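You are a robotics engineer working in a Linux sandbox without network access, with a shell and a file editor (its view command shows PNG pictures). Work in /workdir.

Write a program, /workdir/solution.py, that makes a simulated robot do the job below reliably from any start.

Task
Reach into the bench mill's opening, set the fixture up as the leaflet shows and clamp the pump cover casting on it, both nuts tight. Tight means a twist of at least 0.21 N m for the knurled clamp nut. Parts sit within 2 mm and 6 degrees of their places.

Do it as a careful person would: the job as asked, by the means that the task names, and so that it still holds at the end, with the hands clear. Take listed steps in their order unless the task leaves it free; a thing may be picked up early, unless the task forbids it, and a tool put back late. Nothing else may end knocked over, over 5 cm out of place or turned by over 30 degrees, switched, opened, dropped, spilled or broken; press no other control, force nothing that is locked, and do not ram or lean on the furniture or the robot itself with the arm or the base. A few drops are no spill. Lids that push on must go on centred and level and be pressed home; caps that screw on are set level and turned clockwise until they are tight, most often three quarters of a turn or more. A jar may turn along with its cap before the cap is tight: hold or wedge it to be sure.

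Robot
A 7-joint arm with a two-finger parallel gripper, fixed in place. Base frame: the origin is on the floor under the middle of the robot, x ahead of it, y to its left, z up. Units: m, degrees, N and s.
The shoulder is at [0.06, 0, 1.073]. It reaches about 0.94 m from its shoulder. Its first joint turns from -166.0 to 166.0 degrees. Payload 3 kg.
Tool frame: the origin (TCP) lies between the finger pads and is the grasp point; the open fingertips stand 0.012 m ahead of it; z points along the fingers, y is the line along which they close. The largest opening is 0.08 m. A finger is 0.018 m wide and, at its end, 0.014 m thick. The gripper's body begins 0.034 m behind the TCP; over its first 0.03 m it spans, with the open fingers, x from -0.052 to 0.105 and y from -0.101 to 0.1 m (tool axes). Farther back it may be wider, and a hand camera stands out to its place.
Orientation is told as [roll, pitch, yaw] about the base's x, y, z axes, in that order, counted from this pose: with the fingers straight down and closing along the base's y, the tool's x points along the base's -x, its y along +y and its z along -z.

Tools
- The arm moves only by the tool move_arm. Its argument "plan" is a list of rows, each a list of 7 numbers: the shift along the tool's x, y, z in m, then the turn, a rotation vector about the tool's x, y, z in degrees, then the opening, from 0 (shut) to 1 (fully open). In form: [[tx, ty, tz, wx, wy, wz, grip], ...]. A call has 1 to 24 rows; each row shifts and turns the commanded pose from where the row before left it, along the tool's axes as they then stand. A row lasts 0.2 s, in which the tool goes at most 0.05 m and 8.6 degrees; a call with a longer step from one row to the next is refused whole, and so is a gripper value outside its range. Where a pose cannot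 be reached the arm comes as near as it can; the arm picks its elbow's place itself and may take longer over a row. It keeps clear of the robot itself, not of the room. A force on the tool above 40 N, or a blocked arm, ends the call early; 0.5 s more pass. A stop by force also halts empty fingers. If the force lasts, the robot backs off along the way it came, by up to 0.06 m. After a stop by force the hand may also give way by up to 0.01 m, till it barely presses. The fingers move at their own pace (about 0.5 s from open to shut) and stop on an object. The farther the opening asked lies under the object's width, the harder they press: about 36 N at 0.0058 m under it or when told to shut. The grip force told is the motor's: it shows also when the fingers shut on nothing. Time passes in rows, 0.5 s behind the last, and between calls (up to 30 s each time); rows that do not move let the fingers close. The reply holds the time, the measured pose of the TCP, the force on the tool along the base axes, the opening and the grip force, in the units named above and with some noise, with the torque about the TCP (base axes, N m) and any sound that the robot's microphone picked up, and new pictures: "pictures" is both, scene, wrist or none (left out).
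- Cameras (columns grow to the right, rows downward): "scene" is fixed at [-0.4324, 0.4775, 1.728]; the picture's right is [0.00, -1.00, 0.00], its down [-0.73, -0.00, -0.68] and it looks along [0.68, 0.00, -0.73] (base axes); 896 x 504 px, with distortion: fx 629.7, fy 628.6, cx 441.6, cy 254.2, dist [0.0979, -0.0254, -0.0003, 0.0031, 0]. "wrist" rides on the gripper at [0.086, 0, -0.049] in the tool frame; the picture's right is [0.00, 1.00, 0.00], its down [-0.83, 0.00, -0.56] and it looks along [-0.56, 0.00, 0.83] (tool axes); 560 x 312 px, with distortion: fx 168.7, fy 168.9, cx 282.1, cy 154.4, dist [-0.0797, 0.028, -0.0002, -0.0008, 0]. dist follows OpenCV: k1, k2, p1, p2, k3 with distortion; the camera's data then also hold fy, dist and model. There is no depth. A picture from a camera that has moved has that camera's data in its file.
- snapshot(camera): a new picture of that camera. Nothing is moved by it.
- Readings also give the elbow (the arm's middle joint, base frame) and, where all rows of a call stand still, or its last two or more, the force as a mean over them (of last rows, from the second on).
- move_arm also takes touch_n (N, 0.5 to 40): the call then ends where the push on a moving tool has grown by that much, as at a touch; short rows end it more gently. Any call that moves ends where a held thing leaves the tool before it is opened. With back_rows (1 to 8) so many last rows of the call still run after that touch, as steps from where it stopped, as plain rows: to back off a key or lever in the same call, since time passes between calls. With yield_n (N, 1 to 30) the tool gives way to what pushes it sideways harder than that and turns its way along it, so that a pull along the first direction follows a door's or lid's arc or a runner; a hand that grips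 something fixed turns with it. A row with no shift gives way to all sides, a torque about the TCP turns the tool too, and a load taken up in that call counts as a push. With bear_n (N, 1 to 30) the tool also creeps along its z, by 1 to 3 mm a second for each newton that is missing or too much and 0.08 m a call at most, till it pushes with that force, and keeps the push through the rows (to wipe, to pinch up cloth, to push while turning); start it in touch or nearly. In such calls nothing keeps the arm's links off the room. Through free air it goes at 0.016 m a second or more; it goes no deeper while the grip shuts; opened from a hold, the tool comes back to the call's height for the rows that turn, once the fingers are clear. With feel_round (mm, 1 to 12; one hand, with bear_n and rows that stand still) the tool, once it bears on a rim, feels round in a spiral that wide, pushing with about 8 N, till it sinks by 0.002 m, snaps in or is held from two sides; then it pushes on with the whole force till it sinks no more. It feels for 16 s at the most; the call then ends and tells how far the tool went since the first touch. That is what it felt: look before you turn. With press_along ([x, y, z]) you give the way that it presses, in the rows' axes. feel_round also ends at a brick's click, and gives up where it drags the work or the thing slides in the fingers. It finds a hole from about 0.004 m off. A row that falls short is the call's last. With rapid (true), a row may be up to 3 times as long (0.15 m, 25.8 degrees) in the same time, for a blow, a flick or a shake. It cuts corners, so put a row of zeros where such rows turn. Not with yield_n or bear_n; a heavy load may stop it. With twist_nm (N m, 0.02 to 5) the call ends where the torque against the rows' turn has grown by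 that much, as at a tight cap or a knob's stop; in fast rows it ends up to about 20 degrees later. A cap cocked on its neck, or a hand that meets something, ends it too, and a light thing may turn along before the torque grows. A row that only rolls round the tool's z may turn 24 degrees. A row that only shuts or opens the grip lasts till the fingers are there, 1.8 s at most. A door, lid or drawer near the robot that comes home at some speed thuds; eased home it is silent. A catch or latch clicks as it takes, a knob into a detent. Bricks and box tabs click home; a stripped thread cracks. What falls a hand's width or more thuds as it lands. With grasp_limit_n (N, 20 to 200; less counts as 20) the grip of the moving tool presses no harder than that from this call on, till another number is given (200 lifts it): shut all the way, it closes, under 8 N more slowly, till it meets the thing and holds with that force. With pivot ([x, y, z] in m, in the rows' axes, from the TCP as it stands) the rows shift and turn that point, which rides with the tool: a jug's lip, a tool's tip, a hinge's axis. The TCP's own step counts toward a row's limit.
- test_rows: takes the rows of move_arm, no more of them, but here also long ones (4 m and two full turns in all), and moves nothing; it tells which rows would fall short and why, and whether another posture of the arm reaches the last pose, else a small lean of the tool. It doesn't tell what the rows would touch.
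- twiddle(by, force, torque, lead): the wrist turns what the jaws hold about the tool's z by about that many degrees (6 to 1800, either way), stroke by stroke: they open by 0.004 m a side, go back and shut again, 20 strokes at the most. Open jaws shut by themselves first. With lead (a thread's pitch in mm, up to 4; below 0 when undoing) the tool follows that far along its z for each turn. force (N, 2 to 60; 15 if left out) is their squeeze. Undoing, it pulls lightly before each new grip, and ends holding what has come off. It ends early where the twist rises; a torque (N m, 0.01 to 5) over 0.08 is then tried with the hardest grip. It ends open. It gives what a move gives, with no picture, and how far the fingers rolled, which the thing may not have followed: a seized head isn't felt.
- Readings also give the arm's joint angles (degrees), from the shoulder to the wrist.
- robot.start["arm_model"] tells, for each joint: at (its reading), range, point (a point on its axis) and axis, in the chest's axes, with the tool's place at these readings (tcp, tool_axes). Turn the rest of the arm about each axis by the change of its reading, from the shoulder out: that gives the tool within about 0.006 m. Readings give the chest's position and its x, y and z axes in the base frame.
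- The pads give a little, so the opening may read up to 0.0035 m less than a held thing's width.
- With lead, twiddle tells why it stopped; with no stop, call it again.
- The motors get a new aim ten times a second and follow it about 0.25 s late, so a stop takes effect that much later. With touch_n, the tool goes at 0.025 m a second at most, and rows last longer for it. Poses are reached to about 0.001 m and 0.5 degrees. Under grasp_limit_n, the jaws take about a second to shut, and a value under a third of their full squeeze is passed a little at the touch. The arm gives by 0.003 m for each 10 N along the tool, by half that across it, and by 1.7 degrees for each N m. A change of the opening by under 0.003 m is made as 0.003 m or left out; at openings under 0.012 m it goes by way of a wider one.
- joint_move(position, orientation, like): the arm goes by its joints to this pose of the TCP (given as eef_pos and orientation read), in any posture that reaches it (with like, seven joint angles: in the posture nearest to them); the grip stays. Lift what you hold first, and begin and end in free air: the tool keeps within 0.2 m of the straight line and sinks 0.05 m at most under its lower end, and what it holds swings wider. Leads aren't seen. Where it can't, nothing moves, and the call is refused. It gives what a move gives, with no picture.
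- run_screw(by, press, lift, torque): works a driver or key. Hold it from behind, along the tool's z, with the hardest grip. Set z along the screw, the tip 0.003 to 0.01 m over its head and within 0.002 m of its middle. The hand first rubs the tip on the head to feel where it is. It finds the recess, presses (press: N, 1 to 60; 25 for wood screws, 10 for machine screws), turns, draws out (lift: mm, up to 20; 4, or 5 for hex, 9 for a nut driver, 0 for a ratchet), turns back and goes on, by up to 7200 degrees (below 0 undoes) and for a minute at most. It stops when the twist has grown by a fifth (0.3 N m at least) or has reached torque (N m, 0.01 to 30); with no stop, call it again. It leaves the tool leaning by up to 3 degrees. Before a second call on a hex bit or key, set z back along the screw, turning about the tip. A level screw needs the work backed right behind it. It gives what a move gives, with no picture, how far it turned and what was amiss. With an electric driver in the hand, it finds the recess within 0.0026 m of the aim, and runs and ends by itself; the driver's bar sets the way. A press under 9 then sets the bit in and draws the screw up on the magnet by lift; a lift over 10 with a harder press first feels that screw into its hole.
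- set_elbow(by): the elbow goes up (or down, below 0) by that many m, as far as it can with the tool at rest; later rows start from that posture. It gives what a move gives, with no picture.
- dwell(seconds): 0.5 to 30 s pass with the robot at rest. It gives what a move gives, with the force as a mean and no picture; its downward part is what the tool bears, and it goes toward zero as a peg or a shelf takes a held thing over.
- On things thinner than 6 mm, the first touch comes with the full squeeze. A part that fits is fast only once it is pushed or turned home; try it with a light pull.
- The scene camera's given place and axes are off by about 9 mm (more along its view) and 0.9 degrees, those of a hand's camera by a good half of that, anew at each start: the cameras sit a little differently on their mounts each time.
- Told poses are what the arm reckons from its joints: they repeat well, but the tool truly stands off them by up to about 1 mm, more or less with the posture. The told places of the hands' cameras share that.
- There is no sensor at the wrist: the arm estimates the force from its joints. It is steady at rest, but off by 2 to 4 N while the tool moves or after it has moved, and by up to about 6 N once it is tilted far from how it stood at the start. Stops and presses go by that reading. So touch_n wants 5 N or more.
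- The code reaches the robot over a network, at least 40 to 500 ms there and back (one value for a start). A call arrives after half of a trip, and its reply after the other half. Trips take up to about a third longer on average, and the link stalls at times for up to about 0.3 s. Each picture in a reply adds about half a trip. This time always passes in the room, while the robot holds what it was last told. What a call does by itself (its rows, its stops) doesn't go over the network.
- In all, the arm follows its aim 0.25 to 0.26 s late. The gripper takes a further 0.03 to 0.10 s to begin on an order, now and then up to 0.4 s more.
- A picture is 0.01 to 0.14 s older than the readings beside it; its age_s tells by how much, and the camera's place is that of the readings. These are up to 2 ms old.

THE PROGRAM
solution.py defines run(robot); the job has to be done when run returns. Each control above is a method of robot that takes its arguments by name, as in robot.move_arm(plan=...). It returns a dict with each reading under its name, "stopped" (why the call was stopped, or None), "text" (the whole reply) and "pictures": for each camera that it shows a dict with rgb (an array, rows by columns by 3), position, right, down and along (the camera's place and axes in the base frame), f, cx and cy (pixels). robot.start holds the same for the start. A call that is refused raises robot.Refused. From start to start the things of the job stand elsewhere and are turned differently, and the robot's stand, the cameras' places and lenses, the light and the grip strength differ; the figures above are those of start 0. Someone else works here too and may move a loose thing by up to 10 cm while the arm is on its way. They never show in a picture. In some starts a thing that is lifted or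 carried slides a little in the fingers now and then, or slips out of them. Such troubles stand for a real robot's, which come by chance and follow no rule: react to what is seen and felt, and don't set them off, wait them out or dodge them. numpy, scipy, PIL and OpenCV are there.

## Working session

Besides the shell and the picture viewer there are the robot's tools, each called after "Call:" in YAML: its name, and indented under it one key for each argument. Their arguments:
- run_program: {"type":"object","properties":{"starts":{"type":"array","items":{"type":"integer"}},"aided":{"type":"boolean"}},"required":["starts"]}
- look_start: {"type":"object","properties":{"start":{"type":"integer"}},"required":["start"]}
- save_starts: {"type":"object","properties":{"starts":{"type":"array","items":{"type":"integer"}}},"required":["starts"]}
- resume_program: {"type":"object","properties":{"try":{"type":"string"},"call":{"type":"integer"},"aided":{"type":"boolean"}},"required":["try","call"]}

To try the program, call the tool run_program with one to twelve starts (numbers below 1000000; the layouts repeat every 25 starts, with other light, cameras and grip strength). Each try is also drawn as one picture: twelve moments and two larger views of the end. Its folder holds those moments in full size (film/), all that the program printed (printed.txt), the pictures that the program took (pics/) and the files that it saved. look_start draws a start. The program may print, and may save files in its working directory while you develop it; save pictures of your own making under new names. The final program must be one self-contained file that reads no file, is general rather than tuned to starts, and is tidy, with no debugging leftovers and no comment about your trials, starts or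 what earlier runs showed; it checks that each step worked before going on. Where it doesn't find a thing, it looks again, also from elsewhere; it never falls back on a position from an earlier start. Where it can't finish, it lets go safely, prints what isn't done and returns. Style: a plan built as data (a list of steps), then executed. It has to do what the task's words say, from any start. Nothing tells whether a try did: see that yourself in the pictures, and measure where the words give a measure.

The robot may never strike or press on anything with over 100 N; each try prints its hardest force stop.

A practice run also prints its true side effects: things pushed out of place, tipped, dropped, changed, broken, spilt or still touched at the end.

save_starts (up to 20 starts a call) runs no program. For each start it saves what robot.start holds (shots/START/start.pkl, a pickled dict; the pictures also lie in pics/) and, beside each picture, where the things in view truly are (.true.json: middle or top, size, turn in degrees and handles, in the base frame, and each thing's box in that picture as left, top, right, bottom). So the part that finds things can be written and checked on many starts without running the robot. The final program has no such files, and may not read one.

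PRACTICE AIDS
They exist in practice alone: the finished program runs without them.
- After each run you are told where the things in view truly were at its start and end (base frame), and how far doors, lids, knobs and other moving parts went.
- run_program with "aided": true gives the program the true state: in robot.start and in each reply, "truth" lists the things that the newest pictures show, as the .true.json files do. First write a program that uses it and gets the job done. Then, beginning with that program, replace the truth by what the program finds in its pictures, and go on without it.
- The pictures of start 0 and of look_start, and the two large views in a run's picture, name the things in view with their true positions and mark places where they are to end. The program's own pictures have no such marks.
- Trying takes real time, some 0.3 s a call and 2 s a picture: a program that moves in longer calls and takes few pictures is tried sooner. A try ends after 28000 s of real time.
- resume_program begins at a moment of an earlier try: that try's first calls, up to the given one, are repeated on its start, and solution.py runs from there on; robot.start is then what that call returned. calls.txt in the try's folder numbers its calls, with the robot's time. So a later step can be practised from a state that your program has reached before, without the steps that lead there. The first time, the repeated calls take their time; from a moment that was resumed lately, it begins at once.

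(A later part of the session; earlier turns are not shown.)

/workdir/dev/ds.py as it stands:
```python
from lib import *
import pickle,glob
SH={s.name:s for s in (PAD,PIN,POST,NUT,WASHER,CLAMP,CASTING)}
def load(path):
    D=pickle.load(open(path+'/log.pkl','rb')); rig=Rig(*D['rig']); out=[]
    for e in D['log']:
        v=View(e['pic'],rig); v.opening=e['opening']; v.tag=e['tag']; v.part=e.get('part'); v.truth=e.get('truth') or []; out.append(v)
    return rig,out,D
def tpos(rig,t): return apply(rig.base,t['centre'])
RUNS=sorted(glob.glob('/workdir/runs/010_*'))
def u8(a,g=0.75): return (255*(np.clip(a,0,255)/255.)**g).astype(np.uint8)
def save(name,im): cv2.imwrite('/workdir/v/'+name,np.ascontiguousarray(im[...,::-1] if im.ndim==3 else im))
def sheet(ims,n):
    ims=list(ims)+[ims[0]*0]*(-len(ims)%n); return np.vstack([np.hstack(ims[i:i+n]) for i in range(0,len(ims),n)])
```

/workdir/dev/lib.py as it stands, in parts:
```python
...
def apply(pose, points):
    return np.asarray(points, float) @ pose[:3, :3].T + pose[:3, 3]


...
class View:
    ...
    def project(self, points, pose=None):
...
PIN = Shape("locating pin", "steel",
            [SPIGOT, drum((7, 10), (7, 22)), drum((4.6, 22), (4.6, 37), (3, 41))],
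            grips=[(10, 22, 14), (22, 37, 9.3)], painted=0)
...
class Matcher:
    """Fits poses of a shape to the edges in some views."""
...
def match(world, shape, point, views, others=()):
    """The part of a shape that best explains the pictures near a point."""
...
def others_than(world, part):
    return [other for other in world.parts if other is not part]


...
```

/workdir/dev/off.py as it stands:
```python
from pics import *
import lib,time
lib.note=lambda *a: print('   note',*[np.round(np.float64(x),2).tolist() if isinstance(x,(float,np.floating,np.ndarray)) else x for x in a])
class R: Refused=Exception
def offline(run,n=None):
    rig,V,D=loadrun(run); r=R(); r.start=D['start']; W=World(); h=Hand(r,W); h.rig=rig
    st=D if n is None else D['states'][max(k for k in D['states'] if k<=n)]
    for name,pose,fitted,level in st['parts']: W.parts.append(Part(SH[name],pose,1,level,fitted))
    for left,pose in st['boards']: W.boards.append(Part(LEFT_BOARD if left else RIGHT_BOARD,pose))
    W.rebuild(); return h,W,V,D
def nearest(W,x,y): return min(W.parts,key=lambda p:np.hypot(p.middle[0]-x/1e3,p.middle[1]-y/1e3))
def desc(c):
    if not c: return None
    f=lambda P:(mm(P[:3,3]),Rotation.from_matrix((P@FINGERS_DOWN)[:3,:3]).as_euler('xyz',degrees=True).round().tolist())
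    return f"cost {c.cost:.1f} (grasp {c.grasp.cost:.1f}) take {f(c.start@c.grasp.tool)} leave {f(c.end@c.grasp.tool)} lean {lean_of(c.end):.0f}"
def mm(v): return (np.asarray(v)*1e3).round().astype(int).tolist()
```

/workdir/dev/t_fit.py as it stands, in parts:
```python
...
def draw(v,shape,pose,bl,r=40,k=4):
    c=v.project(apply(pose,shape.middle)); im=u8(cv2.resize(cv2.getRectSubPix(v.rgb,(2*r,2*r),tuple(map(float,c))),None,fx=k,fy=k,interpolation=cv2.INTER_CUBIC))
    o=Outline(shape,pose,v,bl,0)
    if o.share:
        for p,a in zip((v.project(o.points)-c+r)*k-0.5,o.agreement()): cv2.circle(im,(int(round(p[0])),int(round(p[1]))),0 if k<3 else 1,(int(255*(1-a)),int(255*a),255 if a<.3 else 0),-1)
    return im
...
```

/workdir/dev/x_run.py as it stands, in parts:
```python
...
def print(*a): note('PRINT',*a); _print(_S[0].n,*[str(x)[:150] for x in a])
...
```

Call:
run_program:
  starts: [100,103,106,107,108,101]
  aided: true

```text
start 100: the program ran to its end; ended at 2000 s after 1266 calls; force stops 0; side effects: none; picture: runs/015_start100/film.png
truly, at the start (base frame, m): brass rest pad middle [0.107, 0.66, 0.742], turned -10.0 degrees; brass rest pad middle [0.05, 0.618, 0.742], turned 167.0 degrees; brass rest pad middle [0.224, 0.355, 0.742], turned -21.0 degrees; locating pin middle [0.158, 0.402, 0.75], turned 79.0 degrees; heel post middle [0.159, 0.695, 0.75], turned -97.0 degrees; strap clamp middle [0.552, 0.058, 0.751], turned 130.0 degrees; thick washer middle [0.122, 0.532, 0.755], turned 45.0 degrees; locating pin middle [0.27, 0.352, 0.75], turned 142.0 degrees; heel post middle [0.247, 0.317, 0.75], turned -55.0 degrees; strap clamp middle [0.605, 0.143, 0.751], turned 159.0 degrees; thick washer middle [0.165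, 0.49, 0.755], turned 45.0 degrees; pump cover casting middle [0.753, 0.194, 0.745], turned -135.0 degrees; knurled clamp nut middle [0.609, -0.053, 0.739], turned 100.0 degrees; knurled clamp nut middle [0.474, 0.121, 0.739], turned 160.0 degrees
truly, at the end (base frame, m): brass rest pad middle [0.449, 0.436, 0.837], turned 40.0 degrees; locating pin middle [0.434, 0.398, 0.846], turned 103.0 degrees; heel post middle [0.567, 0.319, 0.845], turned -10.0 degrees; strap clamp middle [0.552, 0.058, 0.751], turned 130.0 degrees; thick washer middle [0.122, 0.532, 0.755], turned 45.0 degrees; heel post middle [0.403, 0.482, 0.845], turned -52.0 degrees; strap clamp middle [0.605, 0.143, 0.751], turned 159.0 degrees; thick washer middle [0.165, 0.49, 0.755], turned 45.0 degrees; pump cover casting middle [0.478, 0.392, 0.864], turned -44.0 degrees; knurled clamp nut middle [0.609, -0.053, 0.739], turned 100.0 degrees; knurled clamp nut middle [0.474, 0.121, 0.739], turned 160.0 degrees; parts board middle [0.62, 0.075, 0.737], turned -47.0 degrees; parts board middle [0.204, 0.571, 0.743], turned -45.0 degrees
273 casting: the pump cover casting does not sit in its place
279 casting: the pump cover casting is no longer where it was
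470 stock: missing ['pump cover casting']
470 casting: no loose pump cover casting has been found
676 stock: missing ['pump cover casting']
676 casting: no loose pump cover casting has been found
865 stock: missing ['pump cover casting']
865 casting: no loose pump cover casting has been found
1067 stock: missing ['pump cover casting']
1067 casting: no loose pump cover casting has been found
1263 stock: missing ['pump cover casting']
1263 casting: no loose pump cover casting has been found
1263 Stopped: no loose pump cover casting has been found. Not done: casting, left strap clamp, right strap clamp, left washer, right washer, left nut on it

start 103: the program ran to its end; ended at 2763 s after 1862 calls; force stops 0; side effects: none; picture: runs/015_start103/film.png
truly, at the start (base frame, m): brass rest pad middle [0.247, 0.234, 0.742], turned 53.0 degrees; brass rest pad middle [0.294, 0.236, 0.742], turned -119.0 degrees; brass rest pad middle [0.256, 0.32, 0.747], turned 92.0 degrees; locating pin middle [0.393, 0.521, 0.737], turned -49.0 degrees; heel post middle [0.19, 0.529, 0.75], turned 159.0 degrees; strap clamp middle [0.539, -0.075, 0.736], turned -61.0 degrees; thick washer middle [0.176, 0.397, 0.755], turned 41.0 degrees; locating pin middle [0.139, 0.481, 0.75], turned -28.0 degrees; heel post middle [0.377, 0.196, 0.75], turned -157.0 degrees; strap clamp middle [0.683, 0.014, 0.751], turned 133.0 degrees; thick washer middle [0.215, 0.352, 0.755], turned 41.0 degrees; pump cover casting middle [0.832, 0.098, 0.745], turned -20.0 degrees; knurled clamp nut middle [0.477, 0.021, 0.739], turned -164.0 degrees; knurled clamp nut middle [0.663, -0.197, 0.739], turned -22.0 degrees
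truly, at the end (base frame, m): brass rest pad middle [0.592, 0.223, 0.837], turned -7.0 degrees; brass rest pad middle [0.52, 0.295, 0.837], turned -44.0 degrees; brass rest pad middle [0.524, 0.227, 0.837], turned 119.0 degrees; locating pin middle [0.393, 0.521, 0.737], turned -49.0 degrees; heel post middle [0.19, 0.529, 0.75], turned 159.0 degrees; strap clamp middle [0.539, -0.075, 0.736], turned -61.0 degrees; thick washer middle [0.176, 0.397, 0.755], turned 41.0 degrees; locating pin middle [0.505, 0.259, 0.845], turned -2.0 degrees; heel post middle [0.377, 0.196, 0.75], turned -157.0 degrees; strap clamp middle [0.683, 0.014, 0.751], turned 133.0 degrees; thick washer middle [0.215, 0.352, 0.755], turned 41.0 degrees; pump cover casting middle [0.832, 0.098, 0.745], turned -20.0 degrees; knurled clamp nut middle [0.477, 0.021, 0.739], turned -164.0 degrees; knurled clamp nut middle [0.663, -0.197, 0.739], turned -22.0 degrees; parts board middle [0.668, -0.071, 0.737], turned -44.0 degrees; parts board middle [0.259, 0.431, 0.743], turned -49.0 degrees
292 right locating pin: no way was found to take the locating pin
583 stock: missing ['locating pin']
583 right locating pin: no loose locating pin has been found
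854 stock: missing ['locating pin']
854 right locating pin: no loose locating pin has been found
1127 stock: missing ['locating pin']
1127 right locating pin: no loose locating pin has been found
1368 stock: missing ['locating pin']
1368 right locating pin: no loose locating pin has been found
1631 right locating pin: the locating pin is no longer where it was
1857 stock: missing ['locating pin']
1857 right locating pin: no loose locating pin has been found
1857 Stopped: no loose locating pin has been found. Not done: right locating pin, left heel post, right heel post, casting, left strap clamp, right strap c

start 106: the program ran to its end; ended at 1185 s after 524 calls; force stops 0; side effects: none; picture: runs/015_start106/film.png
truly, at the start (base frame, m): brass rest pad middle [0.247, 0.369, 0.742], turned 55.0 degrees; brass rest pad middle [0.214, 0.602, 0.747], turned -50.0 degrees; brass rest pad middle [0.261, 0.294, 0.742], turned -160.0 degrees; locating pin middle [0.085, 0.593, 0.75], turned 155.0 degrees; heel post middle [0.095, 0.658, 0.75], turned -107.0 degrees; strap clamp middle [0.748, 0.047, 0.751], turned 172.0 degrees; thick washer middle [0.177, 0.49, 0.755], turned 46.0 degrees; locating pin middle [0.234, 0.719, 0.75], turned -98.0 degrees; heel post middle [0.144, 0.689, 0.75], turned 155.0 degrees; strap clamp middle [0.645, 0.112, 0.751], turned -71.0 degrees; thick washer middle [0.22, 0.448, 0.755], turned 46.0 degrees; pump cover casting middle [0.799, 0.202, 0.745], turned 22.0 degrees; knurled clamp nut middle [0.49, 0.104, 0.739], turned -56.0 degrees; knurled clamp nut middle [0.637, -0.084, 0.739], turned -64.0 degrees
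truly, at the end (base frame, m): locating pin middle [0.52, 0.314, 0.845], turned -119.0 degrees; heel post middle [0.439, 0.447, 0.845], turned -12.0 degrees; strap clamp middle [0.582, 0.302, 0.863], turned -45.0 degrees; thick washer middle [0.46, 0.425, 0.871], turned 130.0 degrees; locating pin middle [0.469, 0.365, 0.845], turned -70.0 degrees; strap clamp middle [0.459, 0.427, 0.863], turned 135.0 degrees; thick washer middle [0.581, 0.305, 0.871], turned 70.0 degrees; pump cover casting middle [0.514, 0.358, 0.864], turned -45.0 degrees; knurled clamp nut middle [0.46, 0.426, 0.883], turned -153.0 degrees; knurled clamp nut middle [0.581, 0.304, 0.883], turned -155.0 degrees; parts board middle [0.257, 0.53, 0.743], turned -44.0 degrees; parts board middle [0.666, 0.044, 0.737], turned -48.0 degrees
425 left nut on its stud: the part left the fingers
521 The fixture is set up and the casting is clamped.

start 107: the program ran to its end; ended at 401 s after 272 calls; force stops 0; side effects: none; picture: runs/015_start107/film.png
truly, at the start (base frame, m): brass rest pad middle [0.738, 0.422, 0.742], turned -116.0 degrees; brass rest pad middle [0.538, 0.439, 0.742], turned -165.0 degrees; brass rest pad middle [0.711, 0.209, 0.738], turned 3.0 degrees; locating pin middle [0.511, 0.106, 0.75], turned 70.0 degrees; heel post middle [0.495, 0.149, 0.75], turned 145.0 degrees; strap clamp middle [0.649, -0.274, 0.751], turned 140.0 degrees; thick washer middle [0.563, 0.34, 0.755], turned 0.0 degrees; locating pin middle [0.661, 0.226, 0.75], turned 44.0 degrees; heel post middle [0.504, 0.246, 0.75], turned -174.0 degrees; strap clamp middle [0.535, 0.026, 0.736], turned 59.0 degrees; thick washer middle [0.563, 0.28, 0.755], turned 0.0 degrees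; pump cover casting middle [0.767, -0.34, 0.745], turned -91.0 degrees; knurled clamp nut middle [0.553, -0.227, 0.739], turned 2.0 degrees; knurled clamp nut middle [0.852, -0.332, 0.739], turned -171.0 degrees; parts board middle [0.593, -0.325, 0.737], turned -90.0 degrees
truly, at the end (base frame, m): brass rest pad middle [0.726, -0.061, 0.837], turned -16.0 degrees; brass rest pad middle [0.726, 0.041, 0.837], turned -90.0 degrees; brass rest pad middle [0.711, 0.209, 0.738], turned 3.0 degrees; locating pin middle [0.511, 0.106, 0.75], turned 70.0 degrees; heel post middle [0.495, 0.149, 0.75], turned 145.0 degrees; strap clamp middle [0.649, -0.274, 0.751], turned 140.0 degrees; thick washer middle [0.563, 0.34, 0.755], turned 0.0 degrees; locating pin middle [0.661, 0.226, 0.75], turned 44.0 degrees; heel post middle [0.504, 0.246, 0.75], turned -174.0 degrees; strap clamp middle [0.535, 0.026, 0.736], turned 59.0 degrees; thick washer middle [0.563, 0.28, 0.755], turned 0.0 degrees; pump cover casting middle [0.767, -0.34, 0.745], turned -91.0 degrees; knurled clamp nut middle [0.553, -0.227, 0.739], turned 2.0 degrees; knurled clamp nut middle [0.852, -0.332, 0.739], turned -171.0 degrees; parts board middle [0.593, -0.325, 0.737], turned -90.0 degrees; parts board middle [0.648, 0.31, 0.743], turned -90.0 degrees
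190 front rest pad: the brass rest pad does not lie as it did
203 front rest pad: the brass rest pad does not lie as it did
216 front rest pad: the brass rest pad does not lie as it did
229 front rest pad: the brass rest pad does not lie as it did
242 front rest pad: the brass rest pad does not lie as it did
255 front rest pad: the brass rest pad does not lie as it did
268 front rest pad: the brass rest pad does not lie as it did
268 Stopped: the brass rest pad does not lie as it did. Not done: front rest pad, left locating pin, right locating pin, left heel post, right heel post,

start 108: the program ran to its end; ended at 820 s after 522 calls; force stops 0; side effects: none; picture: runs/015_start108/film.png
truly, at the start (base frame, m): brass rest pad middle [0.069, 0.83, 0.742], turned 75.0 degrees; brass rest pad middle [-0.002, 0.563, 0.742], turned -98.0 degrees; brass rest pad middle [0.055, 0.711, 0.742], turned 47.0 degrees; locating pin middle [0.209, 0.383, 0.75], turned -121.0 degrees; heel post middle [0.172, 0.397, 0.75], turned -118.0 degrees; strap clamp middle [0.656, 0.381, 0.736], turned 63.0 degrees; thick washer middle [0.052, 0.603, 0.755], turned 45.0 degrees; locating pin middle [0.148, 0.79, 0.75], turned 55.0 degrees; heel post middle [0.054, 0.762, 0.75], turned -125.0 degrees; strap clamp middle [0.669, 0.126, 0.744], turned -57.0 degrees; thick washer middle [0.094, 0.561, 0.755], turned 45.0 degrees; pump cover casting middle [0.715, 0.281, 0.745], turned 141.0 degrees; knurled clamp nut middle [0.623, 0.087, 0.739], turned 112.0 degrees; knurled clamp nut middle [0.446, 0.098, 0.739], turned 81.0 degrees
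truly, at the end (base frame, m): strap clamp middle [0.656, 0.381, 0.736], turned 63.0 degrees; thick washer middle [0.052, 0.603, 0.755], turned 45.0 degrees; locating pin middle [0.414, 0.421, 0.846], turned 47.0 degrees; heel post middle [0.497, 0.389, 0.845], turned -23.0 degrees; strap clamp middle [0.352, 0.533, 0.863], turned 135.0 degrees; thick washer middle [0.094, 0.561, 0.755], turned 45.0 degrees; pump cover casting middle [0.408, 0.466, 0.864], turned -45.0 degrees; knurled clamp nut middle [0.623, 0.087, 0.739], turned 112.0 degrees; knurled clamp nut middle [0.446, 0.098, 0.739], turned 81.0 degrees; parts board middle [0.558, 0.16, 0.737], turned -33.0 degrees; parts board middle [0.133, 0.642, 0.743], turned -45.0 degrees
288 right strap clamp: no way was found to take the strap clamp
327 right strap clamp: no way was found to take the strap clamp
365 right strap clamp: no way was found to take the strap clamp
403 right strap clamp: no way was found to take the strap clamp
442 right strap clamp: no way was found to take the strap clamp
480 right strap clamp: no way was found to take the strap clamp
518 right strap clamp: no way was found to take the strap clamp
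518 Stopped: no way was found to take the strap clamp. Not done: right strap clamp, left washer, right washer, left nut on its stud, right nut on its stud

start 101: the program ran to its end; ended at 1339 s after 706 calls; force stops 0; side effects: none; picture: runs/015_start101/film.png
truly, at the start (base frame, m): brass rest pad middle [0.236, 0.263, 0.742], turned 149.0 degrees; brass rest pad middle [0.28, 0.274, 0.742], turned -58.0 degrees; brass rest pad middle [0.136, 0.589, 0.742], turned 113.0 degrees; locating pin middle [0.096, 0.609, 0.75], turned -54.0 degrees; heel post middle [0.193, 0.638, 0.75], turned -51.0 degrees; strap clamp middle [0.474, 0.059, 0.736], turned 144.0 degrees; thick washer middle [0.109, 0.441, 0.755], turned 45.0 degrees; locating pin middle [0.29, 0.235, 0.75], turned 122.0 degrees; heel post middle [0.411, 0.124, 0.75], turned 76.0 degrees; strap clamp middle [0.581, -0.073, 0.742], turned 131.0 degrees; thick washer middle [0.152, 0.399, 0.755], turned 45.0 degrees; pump cover casting middle [0.741, 0.14, 0.745], turned 177.0 degrees; knurled clamp nut middle [0.675, -0.064, 0.742], turned -153.0 degrees; knurled clamp nut middle [0.627, 0.055, 0.754], turned 11.0 degrees; parts board middle [0.191, 0.48, 0.743], turned -45.0 degrees
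truly, at the end (base frame, m): brass rest pad middle [0.449, 0.366, 0.837], turned -120.0 degrees; locating pin middle [0.485, 0.278, 0.846], turned 22.0 degrees; heel post middle [0.403, 0.411, 0.845], turned 31.0 degrees; strap clamp middle [0.474, 0.059, 0.736], turned 144.0 degrees; thick washer middle [0.109, 0.441, 0.755], turned 45.0 degrees; locating pin middle [0.434, 0.329, 0.846], turned 153.0 degrees; heel post middle [0.567, 0.247, 0.845], turned -149.0 degrees; strap clamp middle [0.581, -0.073, 0.742], turned 131.0 degrees; thick washer middle [0.152, 0.399, 0.755], turned 45.0 degrees; pump cover casting middle [0.478, 0.322, 0.864], turned -45.0 degrees; knurled clamp nut middle [0.675, -0.064, 0.742], turned -153.0 degrees; knurled clamp nut middle [0.627, 0.055, 0.754], turned 11.0 degrees; parts board middle [0.191, 0.48, 0.743], turned -45.0 degrees; parts board middle [0.624, 0.01, 0.737], turned -47.0 degrees
87 right rest pad: the brass rest pad does not lie as it did
94 right rest pad: the brass rest pad is no longer where it was
411 left strap clamp: no way was found to take the strap clamp
456 left strap clamp: no way was found to take the strap clamp
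507 left strap clamp: no way was found to take the strap clamp
556 left strap clamp: no way was found to take the strap clamp
605 left strap clamp: no way was found to take the strap clamp
654 left strap clamp: no way was found to take the strap clamp
703 left strap clamp: no way was found to take the strap clamp
703 Stopped: no way was found to take the strap clamp. Not done: left strap clamp, right strap clamp, left washer, right washer, left nut on its stud, rig
```

```bash
cd /workdir/dev; ./lg 015_start100 240 282 200
```

```text
240 {plan: 5} p=[-1.2,-114.5,903.1] o=[-0.8,0.3,90.1] F=[-1.0,-0.7,-0.6] gap=29.9 
   # seat heel post 0.54 0.97 19.18
   # STEP casting cpu 56.29
242 J p=[-1.7,-114.7,923.4] o=[-0.8,0.3,90.0] F=[0.6,-0.1,0.6] gap=29.9 
243 J p=[-100.1,-219.5,903.5] o=[0.3,0.0,-0.2] F=[-0.5,-1.5,0.7] gap=29.9 
244 J p=[61.3,-324.6,823.5] o=[0.2,17.1,40.2] F=[0.1,1.1,1.6] gap=29.9 
245 J p=[61.4,-324.4,803.0] o=[0.1,17.0,40.1] F=[0.1,-0.3,0.4] gap=29.9 
247 J p=[61.3,-324.5,822.7] o=[0.1,17.0,40.1] F=[-0.9,-0.6,1.0] gap=29.9 
248 J p=[-100.3,-334.4,855.8] o=[-0.2,-0.1,-0.1] F=[0.6,0.1,1.6] gap=29.9 
249 J p=[39.9,-343.6,827.6] o=[-0.1,0.0,-80.1] F=[0.1,-0.6,1.3] gap=29.9 
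250 J p=[40.1,-344.0,807.3] o=[-0.1,0.0,-80.0] F=[-0.4,-0.5,0.4] gap=29.9 
   # plan pump cover casting [41.71,-338.1,745.0] 0.0 0.63 0.77
252 {plan: 1} p=[40.1,-343.9,807.5] o=[-0.1,0.0,-80.0] F=[-0.1,-0.8,0.4] gap=59.9 
253 J p=[42.4,-337.4,800.9] o=[-0.1,0.1,-90.3] F=[0.4,-0.5,0.3] gap=59.9 
255 {plan: 1,touch_n: 8} p=[42.1,-338.1,780.9] o=[-0.1,0.1,-90.2] F=[0.9,-0.9,2.4] gap=59.9 
256 {plan: 9,touch_n: 7} p=[42.1,-337.7,755.1] o=[-0.1,0.1,-90.2] F=[0.6,-0.4,2.0] gap=59.9 
257 {plan: 1} p=[42.1,-337.7,755.3] o=[0.0,0.0,-90.2] F=[0.6,-0.4,1.5] gap=41.8 
258 {plan: 4} p=[41.6,-338.0,785.1] o=[-0.1,0.1,-90.2] F=[1.2,-1.6,-2.7] gap=41.8 
259 J p=[-28.7,-337.8,860.3] o=[0.0,0.0,-90.2] F=[0.1,-0.9,-3.0] gap=41.8 
260 J p=[-100.0,-168.4,921.9] o=[-0.1,0.0,-0.2] F=[0.0,0.1,-1.3] gap=41.8 
261 J p=[-77.9,0.5,923.5] o=[0.0,0.0,-0.1] F=[-0.5,-1.2,-2.2] gap=41.8 
262 J p=[-8.2,-0.3,903.3] o=[0.0,0.0,-0.1] F=[0.1,1.0,-1.5] gap=41.8 
   # hold pump cover casting 0.2 0.35 2.14 -3.74
   # truehold [2.46,0.51,3.12] tilt 0 believed 0.23 
264 {plan: 1,touch_n: 8} p=[-7.5,0.5,903.2] o=[0.0,0.0,-0.1] F=[1.2,0.3,-0.8] gap=41.8 
265 {plan: 16,touch_n: 6} p=[-7.9,-0.3,877.8] o=[0.0,0.0,-0.1] F=[-1.3,-0.1,-1.8] gap=41.8 STOP 16 touch
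266 {plan: 2,bear_n: 10,feel_round: 3,pa} p=[-10.2,-1.8,877.8] o=[0.3,-0.7,0.4] F=[0.4,0.7,-0.9] gap=41.8 STOP 2: it sank and bears again,or is held from two sides
267 {plan: 1} p=[-10.5,-2.1,877.9] o=[0.3,-0.7,0.3] F=[-0.3,0.7,0.0] gap=53.8 
268 {plan: 5} p=[-10.9,-2.4,923.3] o=[0.3,-0.7,0.3] F=[0.1,-0.5,0.2] gap=53.8 
   # seat pump cover casting 0.49 2.19 0.57
270 J p=[-8.0,-11.4,918.3] o=[0.1,0.1,-80.0] F=[-0.7,-0.3,-0.2] gap=53.8 
   # seat pump cover casting 0.41 2.2 0.87
272 J p=[-10.6,-2.5,920.1] o=[-0.1,-14.9,-0.1] F=[0.1,0.4,-0.2] gap=53.8 
   # seat pump cover casting 0.5 2.13 0.64
   # PRINT casting: the pump cover casting does not sit in its place
274 {plan: 1} p=[-10.4,-2.4,920.0] o=[-0.0,-14.8,-0.2] F=[0.1,0.6,-0.2] gap=53.8 
275 {plan: 7,touch_n: 15} p=[-10.6,-3.1,949.1] o=[-0.0,-14.9,-0.2] F=[-0.6,-0.4,1.0] gap=53.8 
276 J p=[10.4,11.8,925.9] o=[0.1,17.0,39.8] F=[-0.3,1.4,1.4] gap=53.8 
278 J p=[-10.7,-8.2,930.3] o=[-0.1,0.1,-80.1] F=[-0.0,-1.7,1.0] gap=53.8 
   # PRINT casting: the pump cover casting is no longer where it was
280 {plan: 1} p=[-11.0,-8.2,930.6] o=[-0.1,0.1,-80.0] F=[-0.1,-2.3,1.1] gap=53.8 
281 {plan: 7,touch_n: 15} p=[-11.6,-7.9,961.0] o=[-0.1,0.1,-80.0] F=[-0.6,1.2,-0.9] gap=53.8 
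282 J p=[-213.5,-100.0,879.4] o=[0.1,17.1,-100.2] F=[1.1,-1.3,1.0] gap=53.8 
```

```bash
cd /workdir/dev; cat pics.py; cat t_fit.py | head -40; grep -n "" ds.py | head -50
```

```text
"""pics.py RUN n n n ... : sheet of the snapshots with those call numbers"""
import sys,glob; from ds import *
def loadrun(r):
    r=glob.glob(f'/workdir/runs/{r}*')[0]; D=pickle.load(open(r+'/log.pkl','rb')); rig=Rig(*D['rig']); V={}
    for n,p,t,o in D['pics']:
        v=View(p,rig,p['rgb'].shape[1]<800); v.opening=o; v.truth=t; V[n]=v
    return rig,V,D
if __name__=='__main__':
    rig,V,D=loadrun(sys.argv[1]); ims=[]
    for a in sys.argv[2:]:
        n=min(V,key=lambda k:abs(k-int(a))); im=u8(V[n].rgb).copy(); cv2.putText(im,str(n),(4,16),0,0.6,(255,255,0),1); ims.append(im)
    save('a.png',sheet(ims,2 if len(ims)<5 else 3))
from ds import *
import time
def world_of(rig,D):
    W=World()
    for t in D['truth']:
        if t['name']=='parts board':
            W.boards.append(Part(LEFT_BOARD if t['size'][1]>0.2 else RIGHT_BOARD,rig.base@shift(*t['centre'][:2],BENCH_Z)@turn(Z,t['yaw']+90)))
    W.rebuild(); return W
def bench_ref(V):
    g=level_grid(np.arange(-0.24,0.12,0.02),np.arange(0.42,0.55,0.02),BENCH_Z).reshape(-1,3)
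    return np.median(np.vstack([np.log(v.sample(v.rgb,g[None])[0][v.frames(g)]+12) for v in V[:8]]),0)
def draw(v,shape,pose,bl,r=40,k=4):
    c=v.project(apply(pose,shape.middle)); im=u8(cv2.resize(cv2.getRectSubPix(v.rgb,(2*r,2*r),tuple(map(float,c))),None,fx=k,fy=k,interpolation=cv2.INTER_CUBIC))
    o=Outline(shape,pose,v,bl,0)
    if o.share:
        for p,a in zip((v.project(o.points)-c+r)*k-0.5,o.agreement()): cv2.circle(im,(int(round(p[0])),int(round(p[1]))),0 if k<3 else 1,(int(255*(1-a)),int(255*a),255 if a<.3 else 0),-1)
    return im
if __name__=='__main__':
  E={}; ims=[]
  for r in RUNS:
    rig,V,D=load(r); W=world_of(rig,D); rig.bench_colour=bench_ref(V)
    for i,v in enumerate(V):
        if v.tag!='near' or v.part['tilt']: continue
        vs=[v]+([V[i+1]] if i+1<len(V) and V[i+1].tag=='near2' else []); t=v.part; s=SH[t['name']]
        if not any(u['name']==t['name'] and np.linalg.norm(np.subtract(u['centre'],t['centre']))<0.002 for u in vs[-1].truth): continue
        M=Matcher(W,s,vs); p=tpos(rig,t); p[2]=t['foot_top_z'][0]
        best=None
        for dy in ((0,180) if s is CLAMP else (0,90,180,270) if s is CASTING else (0,)):
            P0=shift(p)@turn(Z,t['yaw']+heading_of(rig.base[:,0])+dy)
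            t0=time.time(); P=M.refine(shift(0.002,-0.002,0)@P0,LEVEL,(0.006,0.003,0.001)); dt=time.time()-t0; sc=M.score(P)
            if best is None or sc>best[0]: best=sc,P,dy
        sc,P,dy=best; F=M.refine(P,FREE,(0.002,0.001,0.001))
        E.setdefault(s.name,[]).append([*(P[:2,3]-p[:2])*1000,sc,M.score(F),lean_of(F),(apply(F,s.middle)-apply(P,s.middle))[2]*1000,dt*1000,dy])
        if len(E[s.name]) in (1,9): ims+=[draw(u,s,P,b,*((96,1.5) if s in(CLAMP,CASTING) else (36,4))) for u,b in zip(vs,M.blockers)]
  np.set_printoptions(linewidth=200,suppress=True)
  for k,a in E.items():
    a=np.array(a); print(f'{k:20s}',len(a),'mean',a.mean(0).round(2),'sd',a.std(0).round(2)[:6],'maxerr',np.hypot(a[:,0],a[:,1]).max().round(1),'minscore',a[:,2].min().round(2))
  save('a.png',sheet(ims,6))
1:from lib import *
2:import pickle,glob
3:SH={s.name:s for s in (PAD,PIN,POST,NUT,WASHER,CLAMP,CASTING)}
4:def load(path):
5:    D=pickle.load(open(path+'/log.pkl','rb')); rig=Rig(*D['rig']); out=[]
6:    for e in D['log']:
7:        v=View(e['pic'],rig); v.opening=e['opening']; v.tag=e['tag']; v.part=e.get('part'); v.truth=e.get('truth') or []; out.append(v)
8:    return rig,out,D
9:def tpos(rig,t): return apply(rig.base,t['centre'])
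10:RUNS=sorted(glob.glob('/workdir/runs/010_*'))
11:def u8(a,g=0.75): return (255*(np.clip(a,0,255)/255.)**g).astype(np.uint8)
12:def save(name,im): cv2.imwrite('/workdir/v/'+name,np.ascontiguousarray(im[...,::-1] if im.ndim==3 else im))
13:def sheet(ims,n):
14:    ims=list(ims)+[ims[0]*0]*(-len(ims)%n); return np.vstack([np.hstack(ims[i:i+n]) for i in range(0,len(ims),n)])
```

```bash
cd /workdir/dev; grep -h -A1 "# hold pump" ../runs/01[45]*/calls.log | grep -v '^--' | paste - - | cut -c1-150; echo; grep -h "# seat pump" ../runs/01[45]*/calls.log; echo; grep -n "# " ../runs/015_start103/calls.log | sed -n 1,60p | cut -c1-330
```

```text
   # hold pump cover casting 0.24 0.4 [1.27, -0.0, -0.14] -1.51	360 move_arm {'plan': 1, 'touch_n': 8} t=658 p=[-7.7, -0.3, 903.1] o=[0.1, 0.2, -179.8
   # hold pump cover casting 0.2 0.35 2.14 -3.74	   # truehold [2.46, 0.51, 3.12] tilt 0 believed 0.23 
   # hold pump cover casting 0.28 0.33 0.03 -1.59	   # truehold [-1.02, 0.31, -0.24] tilt 0 believed 0.12 
   # hold pump cover casting 0.27 0.34 -1.49 -3.46	   # truehold [3.39, 0.41, -0.03] tilt 0 believed 0.15 
   # hold pump cover casting 0.29 0.3 -0.49 -0.84	   # truehold [-0.58, 0.68, -0.51] tilt 0 believed 0.11 

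   # seat pump cover casting 0.46 0.86 0.39
   # seat pump cover casting 0.49 2.19 0.57
   # seat pump cover casting 0.41 2.2 0.87
   # seat pump cover casting 0.5 2.13 0.64
   # seat pump cover casting 0.42 1.03 0.17
   # seat pump cover casting 0.49 0.53 0.16
   # seat pump cover casting 0.5 0.93 0.36

181:   # stock casting[82, -309]/0/0.49 clamp[-248, -224]/0/0.48 clamp[-84, -263]/0/0.45 nut[-225, -112]/0/0.59 nut[-248, -398]/0/0.59 post[-66, 450]/0/0.57 post[-170, 82]/0/0.47 pad[-236, 201]/0/0.51 pad[-168, 256]/4/0.52 pad[-201, 169]/0/0.57 washer[-173, 308]/0/0.50 washer[-170, 368]/0/0.48 pin[-136, 452]/0/0.35 pin[71, 301]/
182:   # STEP left rest pad cpu 64.2
193:   # plan brass rest pad [-200.18, 169.06, 742.0] 0.0 0.58 2.19
205:   # hold brass rest pad 0.37 0.38 -0.12 -2.3
206:   # truehold [-1.87, 0.36, 0.91] tilt 0 believed 0.08 
214:   # seat brass rest pad 0.62 0.17 3.24
215:   # STEP right rest pad cpu 68.09
223:   # plan brass rest pad [-235.71, 201.32, 742.0] 0.0 0.56 3.13
237:   # hold brass rest pad 0.27 0.31 -0.49 -0.1
238:   # truehold [-2.15, 0.22, 0.59] tilt 0 believed 0.15 
246:   # seat brass rest pad 0.63 0.13 0.16
247:   # STEP front rest pad cpu 75.17
255:   # plan brass rest pad [-167.88, 256.29, 746.55] 7.55 0.6 1.54
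268:   # hold brass rest pad 0.15 0.22 1.19 0.07
269:   # truehold [-0.1, 0.17, 1.02] tilt 2 believed 0.25 
275:   # seat brass rest pad 0.37 0.77 0.09
276:   # STEP left locating pin cpu 77.82
284:   # plan locating pin [-136.61, 451.83, 750.5] 0.0 0.45 1.34
297:   # hold locating pin 0.28 0.37 -1.09 -6.32
298:   # truehold [-1.03, 0.53, -0.46] tilt 0 believed 0.21 
306:   # seat locating pin 0.51 0.97 1.29
307:   # STEP right locating pin cpu 80.78
318:   # plan locating pin [71.6, 300.78, 737.0] 90.0 0.36 None
319:   # tidy None None
320:   # PRINT right locating pin: no way was found to take the locating pin
612:   # stock casting[82, -309]/0/0.56 clamp[-248, -225]/0/0.51 clamp[-83, -263]/0/0.43 nut[-225, -113]/0/0.67 post[-67, 450]/0/0.56 post[-170, 82]/0/0.52 washer[-170, 368]/0/0.68 washer[-174, 308]/0/0.53 nut[-248, -398]/0/0.58
613:   # PRINT stock: missing ['locating pin']
614:   # PRINT right locating pin: no loose locating pin has been found
886:   # stock casting[82, -309]/0/0.56 clamp[-248, -225]/0/0.54 clamp[-83, -263]/0/0.45 nut[-224, -113]/0/0.74 post[-67, 450]/0/0.54 post[-171, 82]/0/0.48 washer[-170, 367]/0/0.66 washer[-174, 308]/0/0.37 nut[-247, -398]/0/0.73
887:   # PRINT stock: missing ['locating pin']
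888:   # PRINT right locating pin: no loose locating pin has been found
1162:   # stock casting[82, -309]/0/0.56 clamp[-248, -225]/0/0.52 clamp[-83, -262]/0/0.43 nut[-225, -113]/0/0.73 post[-67, 451]/0/0.56 post[-171, 82]/0/0.48 washer[-170, 367]/0/0.65 washer[-174, 307]/0/0.39 nut[-247, -398]/0/0.74
1163:   # PRINT stock: missing ['locating pin']
1164:   # PRINT right locating pin: no loose locating pin has been found
1406:   # stock casting[82, -309]/0/0.57 clamp[-248, -225]/0/0.51 clamp[-83, -263]/0/0.42 nut[-224, -113]/0/0.66 nut[-247, -397]/0/0.55 post[-66, 450]/0/0.56 post[-170, 82]/0/0.48 washer[-170, 368]/0/0.68 washer[-173, 307]/0/0.48
1407:   # PRINT stock: missing ['locating pin']
1408:   # PRINT right locating pin: no loose locating pin has been found
1668:   # stock casting[82, -309]/0/0.58 clamp[-248, -225]/0/0.53 clamp[-83, -263]/0/0.42 nut[-224, -113]/0/0.73 post[-66, 450]/0/0.55 post[-170, 82]/0/0.50 washer[-170, 367]/0/0.66 washer[-174, 308]/0/0.50 nut[-247, -398]/0/0.72 pin[-69, 32]/105/0.35
1673:   # PRINT right locating pin: the locating pin is no longer where it was
1900:   # stock casting[82, -308]/0/0.54 clamp[-247, -224]/5/0.54 clamp[-83, -263]/0/0.37 nut[-224, -112]/0/0.58 nut[-248, -398]/0/0.55 post[-66, 450]/0/0.68 post[-171, 82]/0/0.47 washer[-170, 367]/0/0.52 washer[-174, 308]/0/0.55
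1901:   # PRINT stock: missing ['locating pin']
1902:   # PRINT right locating pin: no loose locating pin has been found
1903:   # PRINT Stopped: no loose locating pin has been found. Not done: right locating pin, left heel post, right heel post, casting, left strap clamp, right strap clamp, left washer, right washer, left nut on its stud, right nut on its stud, left nut tight, right nut tight.
```

```bash
cd /workdir/dev; ./lg 015_start107 150 205 200; for r in 108 101; do echo; grep  "# " ../runs/015_start$r/calls.log | grep -v "hold\|seat" | awk '/strap clamp cpu/{f=1} f' | head -22 | cut -c1-330; done
```

```text
150 {plan: 12,touch_n: 6} p=[-0.6,51.5,849.5] o=[0.1,0.0,75.0] F=[0.4,2.9,1.8] gap=14.8 
151 {plan: 1} p=[-0.3,49.9,848.4] o=[0.1,0.0,75.0] F=[-0.3,-0.5,-0.2] gap=27.7 
152 {plan: 5} p=[-0.4,50.2,893.1] o=[0.1,0.0,75.0] F=[0.2,-0.2,0.5] gap=27.7 
   # seat brass rest pad 0.65 0.45 1.53
   # STEP right rest pad cpu 56.99
154 J p=[-70.9,50.4,913.2] o=[0.0,0.0,75.0] F=[0.3,-1.4,-0.3] gap=27.7 
155 J p=[-87.2,443.7,809.5] o=[-0.1,16.9,160.0] F=[1.7,-1.1,-0.6] gap=27.7 
156 J p=[-16.8,443.4,789.5] o=[0.0,17.0,160.0] F=[0.9,0.2,0.6] gap=27.7 
158 J p=[11.7,432.3,797.6] o=[-0.1,-14.9,79.9] F=[-0.2,-0.9,-0.5] gap=27.7 
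   # plan brass rest pad [10.55,432.54,742.0] 0.0 0.7 1.57
160 {plan: 1} p=[11.7,432.4,797.8] o=[-0.2,-14.8,80.1] F=[-0.4,-0.9,-0.6] gap=30.8 
161 J p=[10.7,432.0,799.5] o=[0.1,-5.1,-8.2] F=[-1.4,0.4,1.2] gap=30.8 
163 {plan: 1,touch_n: 8} p=[10.4,432.5,778.7] o=[0.1,-5.1,-8.1] F=[-0.4,1.0,0.6] gap=30.8 
164 {plan: 9,touch_n: 7} p=[11.1,432.6,754.8] o=[0.1,-5.1,-8.1] F=[0.4,0.1,0.3] gap=30.8 
165 {plan: 1} p=[11.1,432.6,754.8] o=[0.1,-5.1,-8.1] F=[0.3,0.1,0.2] gap=14.4 
166 {plan: 4} p=[11.6,432.4,784.1] o=[0.1,-5.1,-8.1] F=[0.3,-0.5,-0.9] gap=14.8 
167 J p=[11.3,432.4,803.3] o=[0.0,-5.0,-8.1] F=[1.4,-0.1,0.3] gap=14.8 
168 J p=[-100.0,190.3,877.7] o=[0.0,0.0,-0.2] F=[1.3,-0.8,-0.6] gap=14.8 
169 J p=[-0.5,-51.1,891.4] o=[0.0,-5.2,89.8] F=[-0.1,-0.0,-0.2] gap=14.8 
170 J p=[-0.1,-51.4,872.3] o=[-0.1,-5.2,89.7] F=[-0.4,-0.2,0.6] gap=14.8 
   # hold brass rest pad 0.0 0.0 0.0 0.0
   # truehold [-0.96,0.24,-0.68] tilt 0 believed 0.29 
172 {plan: 1,touch_n: 8} p=[-0.3,-51.2,872.1] o=[-0.1,-5.2,89.8] F=[-0.2,-0.0,0.5] gap=14.8 
173 {plan: 12,touch_n: 6} p=[-0.3,-50.3,849.6] o=[-0.1,-5.2,89.8] F=[0.3,2.7,0.7] gap=14.8 STOP 12 touch
174 {plan: 1} p=[-0.1,-51.5,849.7] o=[-0.1,-5.2,89.8] F=[0.1,0.4,0.0] gap=27.7 
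175 {plan: 5} p=[-0.4,-51.4,894.5] o=[-0.1,-5.2,89.8] F=[-0.0,0.5,-1.5] gap=27.7 
   # seat brass rest pad 0.2 0.78 0.41
177 J p=[-18.9,-43.3,882.9] o=[0.0,0.1,160.2] F=[-0.1,-0.2,0.7] gap=27.7 
   # seat brass rest pad 0.45 0.36 15.83
   # STEP front rest pad cpu 59.79
179 J p=[-19.5,-43.4,902.7] o=[0.0,0.1,160.0] F=[-0.5,0.5,-0.2] gap=27.7 
180 J p=[-100.0,108.5,911.3] o=[0.0,-0.2,-0.2] F=[1.2,-0.6,-0.4] gap=27.7 
181 J p=[-22.8,260.2,859.5] o=[0.2,34.3,100.1] F=[1.6,-0.9,1.4] gap=27.7 
182 J p=[-22.5,261.0,774.6] o=[0.1,34.3,99.9] F=[1.1,0.1,0.6] gap=27.7 
184 J p=[-22.7,260.7,775.0] o=[0.1,34.2,99.9] F=[1.3,0.3,0.4] gap=27.7 
   # plan brass rest pad [-15.62,218.8,738.0] 90.0 0.37 None
   # tidy 13.98 90.0
186 {plan: 1} p=[-22.7,260.7,775.0] o=[0.1,34.2,99.9] F=[1.3,0.2,0.2] gap=27.7 
187 J p=[-16.1,224.2,885.8] o=[0.0,24.9,92.8] F=[0.8,-0.1,0.3] gap=27.7 
188 J p=[-15.8,224.8,866.8] o=[-0.0,25.0,92.8] F=[0.9,-0.4,1.4] gap=27.7 
189 {plan: 15,touch_n: 10} p=[-16.3,224.3,791.1] o=[0.1,25.0,92.8] F=[1.4,0.3,-0.2] gap=27.7 
   # PRINT front rest pad: the brass rest pad does not lie as it did
191 {plan: 1} p=[-16.3,224.2,791.4] o=[-0.0,25.0,92.8] F=[1.3,0.3,-0.2] gap=27.7 
192 {plan: 6,touch_n: 15} p=[-16.6,224.3,820.9] o=[0.1,25.0,92.8] F=[2.0,-0.3,-0.1] gap=27.7 
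193 {plan: 4} p=[-16.6,223.7,865.8] o=[0.1,24.9,92.8] F=[1.1,-0.6,0.8] gap=27.7 
194 J p=[-16.6,223.8,886.3] o=[0.1,24.9,92.8] F=[1.2,-0.5,0.3] gap=27.7 
195 J p=[-22.3,260.0,775.0] o=[-0.1,34.0,99.9] F=[1.3,-1.2,1.3] gap=27.7 
197 J p=[-22.4,260.5,775.1] o=[-0.1,33.8,99.9] F=[1.1,-0.7,1.8] gap=27.7 
   # plan brass rest pad [-15.66,218.68,738.0] 90.0 0.37 None
   # tidy 13.96 90.0
199 {plan: 1} p=[-22.4,260.5,775.1] o=[-0.0,33.8,99.9] F=[1.1,-0.7,1.6] gap=27.7 
200 J p=[-16.2,224.1,885.5] o=[0.0,25.2,92.4] F=[0.2,-0.9,1.2] gap=27.7 
201 J p=[-16.1,224.3,866.6] o=[-0.1,25.3,92.4] F=[0.8,-0.4,0.4] gap=27.7 
202 {plan: 15,touch_n: 10} p=[-16.0,224.7,791.3] o=[0.0,25.3,92.4] F=[1.9,-1.8,0.4] gap=27.7 
   # PRINT front rest pad: the brass rest pad does not lie as it did
204 {plan: 1} p=[-16.0,224.7,791.4] o=[0.0,25.2,92.4] F=[1.9,-1.8,0.5] gap=27.7 
205 {plan: 7,touch_n: 15} p=[-16.1,224.2,821.4] o=[0.0,25.2,92.4] F=[0.7,-0.8,-0.7] gap=27.7 

   # STEP left strap clamp cpu 60.28
   # plan strap clamp [-65.43, -423.46, 744.21] 11.1 0.51 0.79
   # STEP right strap clamp cpu 63.09
   # plan strap clamp [106.6, -235.53, 736.0] 0.0 0.49 None
   # tidy None None
   # PRINT right strap clamp: no way was found to take the strap clamp
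   # stock clamp[108, -235]/0/0.50 nut[-242, -285]/180/0.67 nut[-124, -419]/0/0.75 washer[-162, 350]/0/0.62 washer[-162, 290]/0/0.64
   # plan strap clamp [106.58, -235.53, 736.0] 0.0 0.52 None
   # tidy None None
   # PRINT right strap clamp: no way was found to take the strap clamp
   # stock clamp[107, -234]/0/0.71 nut[-242, -285]/180/0.67 nut[-124, -418]/0/0.77 washer[-162, 350]/0/0.63 washer[-162, 290]/0/0.67
   # plan strap clamp [106.7, -235.62, 736.0] 0.0 0.51 None
   # tidy None None
   # PRINT right strap clamp: no way was found to take the strap clamp
   # stock clamp[108, -234]/0/0.71 nut[-242, -284]/180/0.64 nut[-125, -418]/0/0.71 washer[-161, 350]/0/0.60 washer[-162, 290]/0/0.67
   # plan strap clamp [106.71, -235.46, 736.0] 0.0 0.48 None
   # tidy None None
   # PRINT right strap clamp: no way was found to take the strap clamp
   # stock clamp[107, -234]/0/0.73 nut[-243, -285]/180/0.68 nut[-125, -419]/0/0.77 washer[-162, 350]/0/0.61 washer[-162, 290]/0/0.64
   # plan strap clamp [106.78, -235.52, 736.0] 0.0 0.44 None
   # tidy None None
   # PRINT right strap clamp: no way was found to take the strap clamp

   # STEP left strap clamp cpu 99.54
   # plan strap clamp [-199.03, -183.16, 736.0] 0.0 0.7 None
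   # plan strap clamp [-215.6, -352.64, 742.32] 4.38 0.45 None
   # tidy None None
   # tidy None None
   # PRINT left strap clamp: no way was found to take the strap clamp
   # stock clamp[-199, -183]/0/0.64 clamp[-216, -353]/44/0.61 nut[-144, -413]/46/0.59 nut[-94, -295]/0/0.76 washer[-187, 346]/0/0.58 washer[-187, 286]/0/0.54
   # plan strap clamp [-198.99, -183.5, 736.0] 0.0 0.73 None
   # plan strap clamp [-216.07, -353.22, 740.26] 3.83 0.4 None
   # tidy None None
   # tidy None None
   # PRINT left strap clamp: no way was found to take the strap clamp
   # stock clamp[-199, -183]/0/0.70 clamp[-216, -353]/18/0.41 nut[-144, -413]/46/0.52 nut[-94, -294]/0/0.81 washer[-187, 346]/0/0.61 washer[-187, 285]/0/0.59
   # plan strap clamp [-198.95, -183.47, 736.0] 0.0 0.71 None
   # plan strap clamp [-216.07, -353.08, 740.04] 4.78 0.37 None
   # tidy None None
   # tidy None None
   # PRINT left strap clamp: no way was found to take the strap clamp
   # stock clamp[-199, -184]/0/0.69 clamp[-217, -353]/43/0.60 nut[-144, -412]/46/0.54 nut[-94, -294]/0/0.82 washer[-187, 346]/0/0.63 washer[-187, 285]/0/0.61
   # plan strap clamp [-199.11, -183.33, 736.0] 0.0 0.69 None
   # plan strap clamp [-215.98, -352.98, 739.73] 4.31 0.36 None
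   # tidy None None
```

```bash
cd /workdir/dev; ./lg 015_start103 280 293 150; grep " snap" ../runs/015_start103/calls.log | awk '$1>280&&$1<295{printf $1" "}'; python - <<'E'
from off import *
from t_fit import draw
ims=[]
h,W,V,D=offline('015_start103',290)
p=nearest(W,71,301)
for n in sorted(V):
    if 282<n<293:
        v=V[n]; ims.append(u8(v.rgb))
h,W,V,D=offline('015_start107',185)
ims+= [u8(V[n].rgb) for n in (183,190)]
save('a.png',sheet(ims,2))
E
```

```text
280 {plan: 1} p=[-37.1,36.6,849.4] o=[-1.1,-0.7,30.3] F=[-0.4,-0.6,0.9] gap=26.1 
281 {plan: 5} p=[-38.2,37.1,895.0] o=[-1.1,-0.7,30.3] F=[-0.5,-0.9,-0.8] gap=26.1 
   # seat locating pin 0.51 0.97 1.29
   # STEP right locating pin cpu 80.78
283 J p=[-108.1,36.7,914.9] o=[-1.2,-0.8,30.3] F=[-0.5,-1.3,0.2] gap=26.1 
284 J p=[-99.2,182.5,892.6] o=[-0.1,0.0,0.1] F=[-0.8,-0.6,0.3] gap=26.1 
285 J p=[2.3,327.7,810.8] o=[0.2,17.1,80.2] F=[-0.9,-0.6,-0.3] gap=26.1 
286 J p=[72.1,327.5,791.2] o=[0.1,17.1,80.1] F=[0.8,-0.3,0.1] gap=26.1 
288 J p=[71.8,327.7,811.2] o=[0.0,17.0,80.1] F=[-1.1,-1.7,0.1] gap=26.1 
289 J p=[-100.2,311.3,844.1] o=[0.2,0.1,0.1] F=[-0.0,-0.1,0.7] gap=26.1 
290 J p=[79.3,295.0,816.9] o=[0.0,0.2,-60.0] F=[-0.8,-0.4,0.1] gap=26.1 
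291 J p=[79.8,295.0,796.9] o=[-0.0,0.2,-60.1] F=[-0.7,-1.6,0.8] gap=26.1 
   # plan locating pin [71.6,300.78,737.0] 90.0 0.36 None
   # tidy None None
   # PRINT right locating pin: no way was found to take the locating pin
293 {plan: 1} p=[79.6,294.9,796.8] o=[-0.0,0.2,-60.1] F=[-0.6,-1.7,0.6] gap=26.1 
282 287 292 
```

View /workdir/v/a.png

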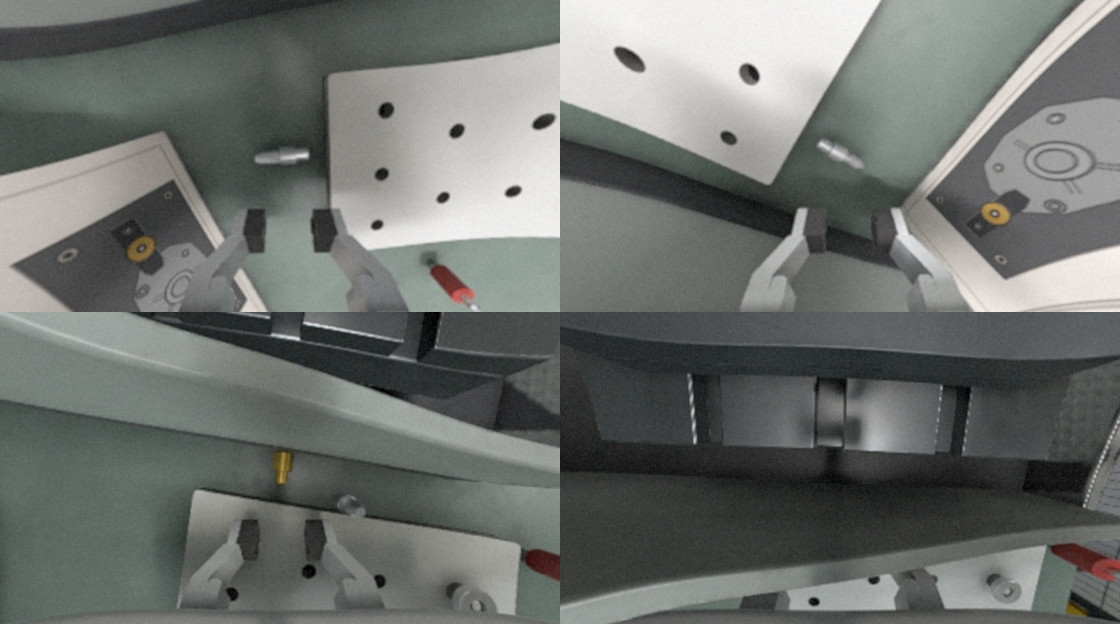

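```bash
cd /workdir/dev; python - <<'E'
from off import *
from t_fit import draw
ims=[]
h,W,V,D=offline('015_start103',290)
p=nearest(W,71,301)
vs=[V[287],V[292]]
q=match(W,PIN,p.middle,vs,others_than(W,p)); print(q.score,mm(q.middle),[ (apply(h.rig.base,t['centre'])*1e3).round(1) for t in vs[0].truth if 'pin' in t['name']])
M=Matcher(W,PIN,vs)
for v,b in zip(vs,M.blockers):
    ims.append(draw(v,PIN,q.pose,b,36,7))
    c=v.project(q.middle); ims.append(u8(cv2.resize(cv2.getRectSubPix(v.rgb,(72,72),tuple(map(float,c))),None,fx=7,fy=7,interpolation=cv2.INTER_CUBIC)))
save('a.png',sheet(ims,2))
E
```

```text
0.35821852668885135 [72, 301, 737] [array([ 70.7, 301.2, 737. ]), array([-36. ,  36.9, 845. ])]
```

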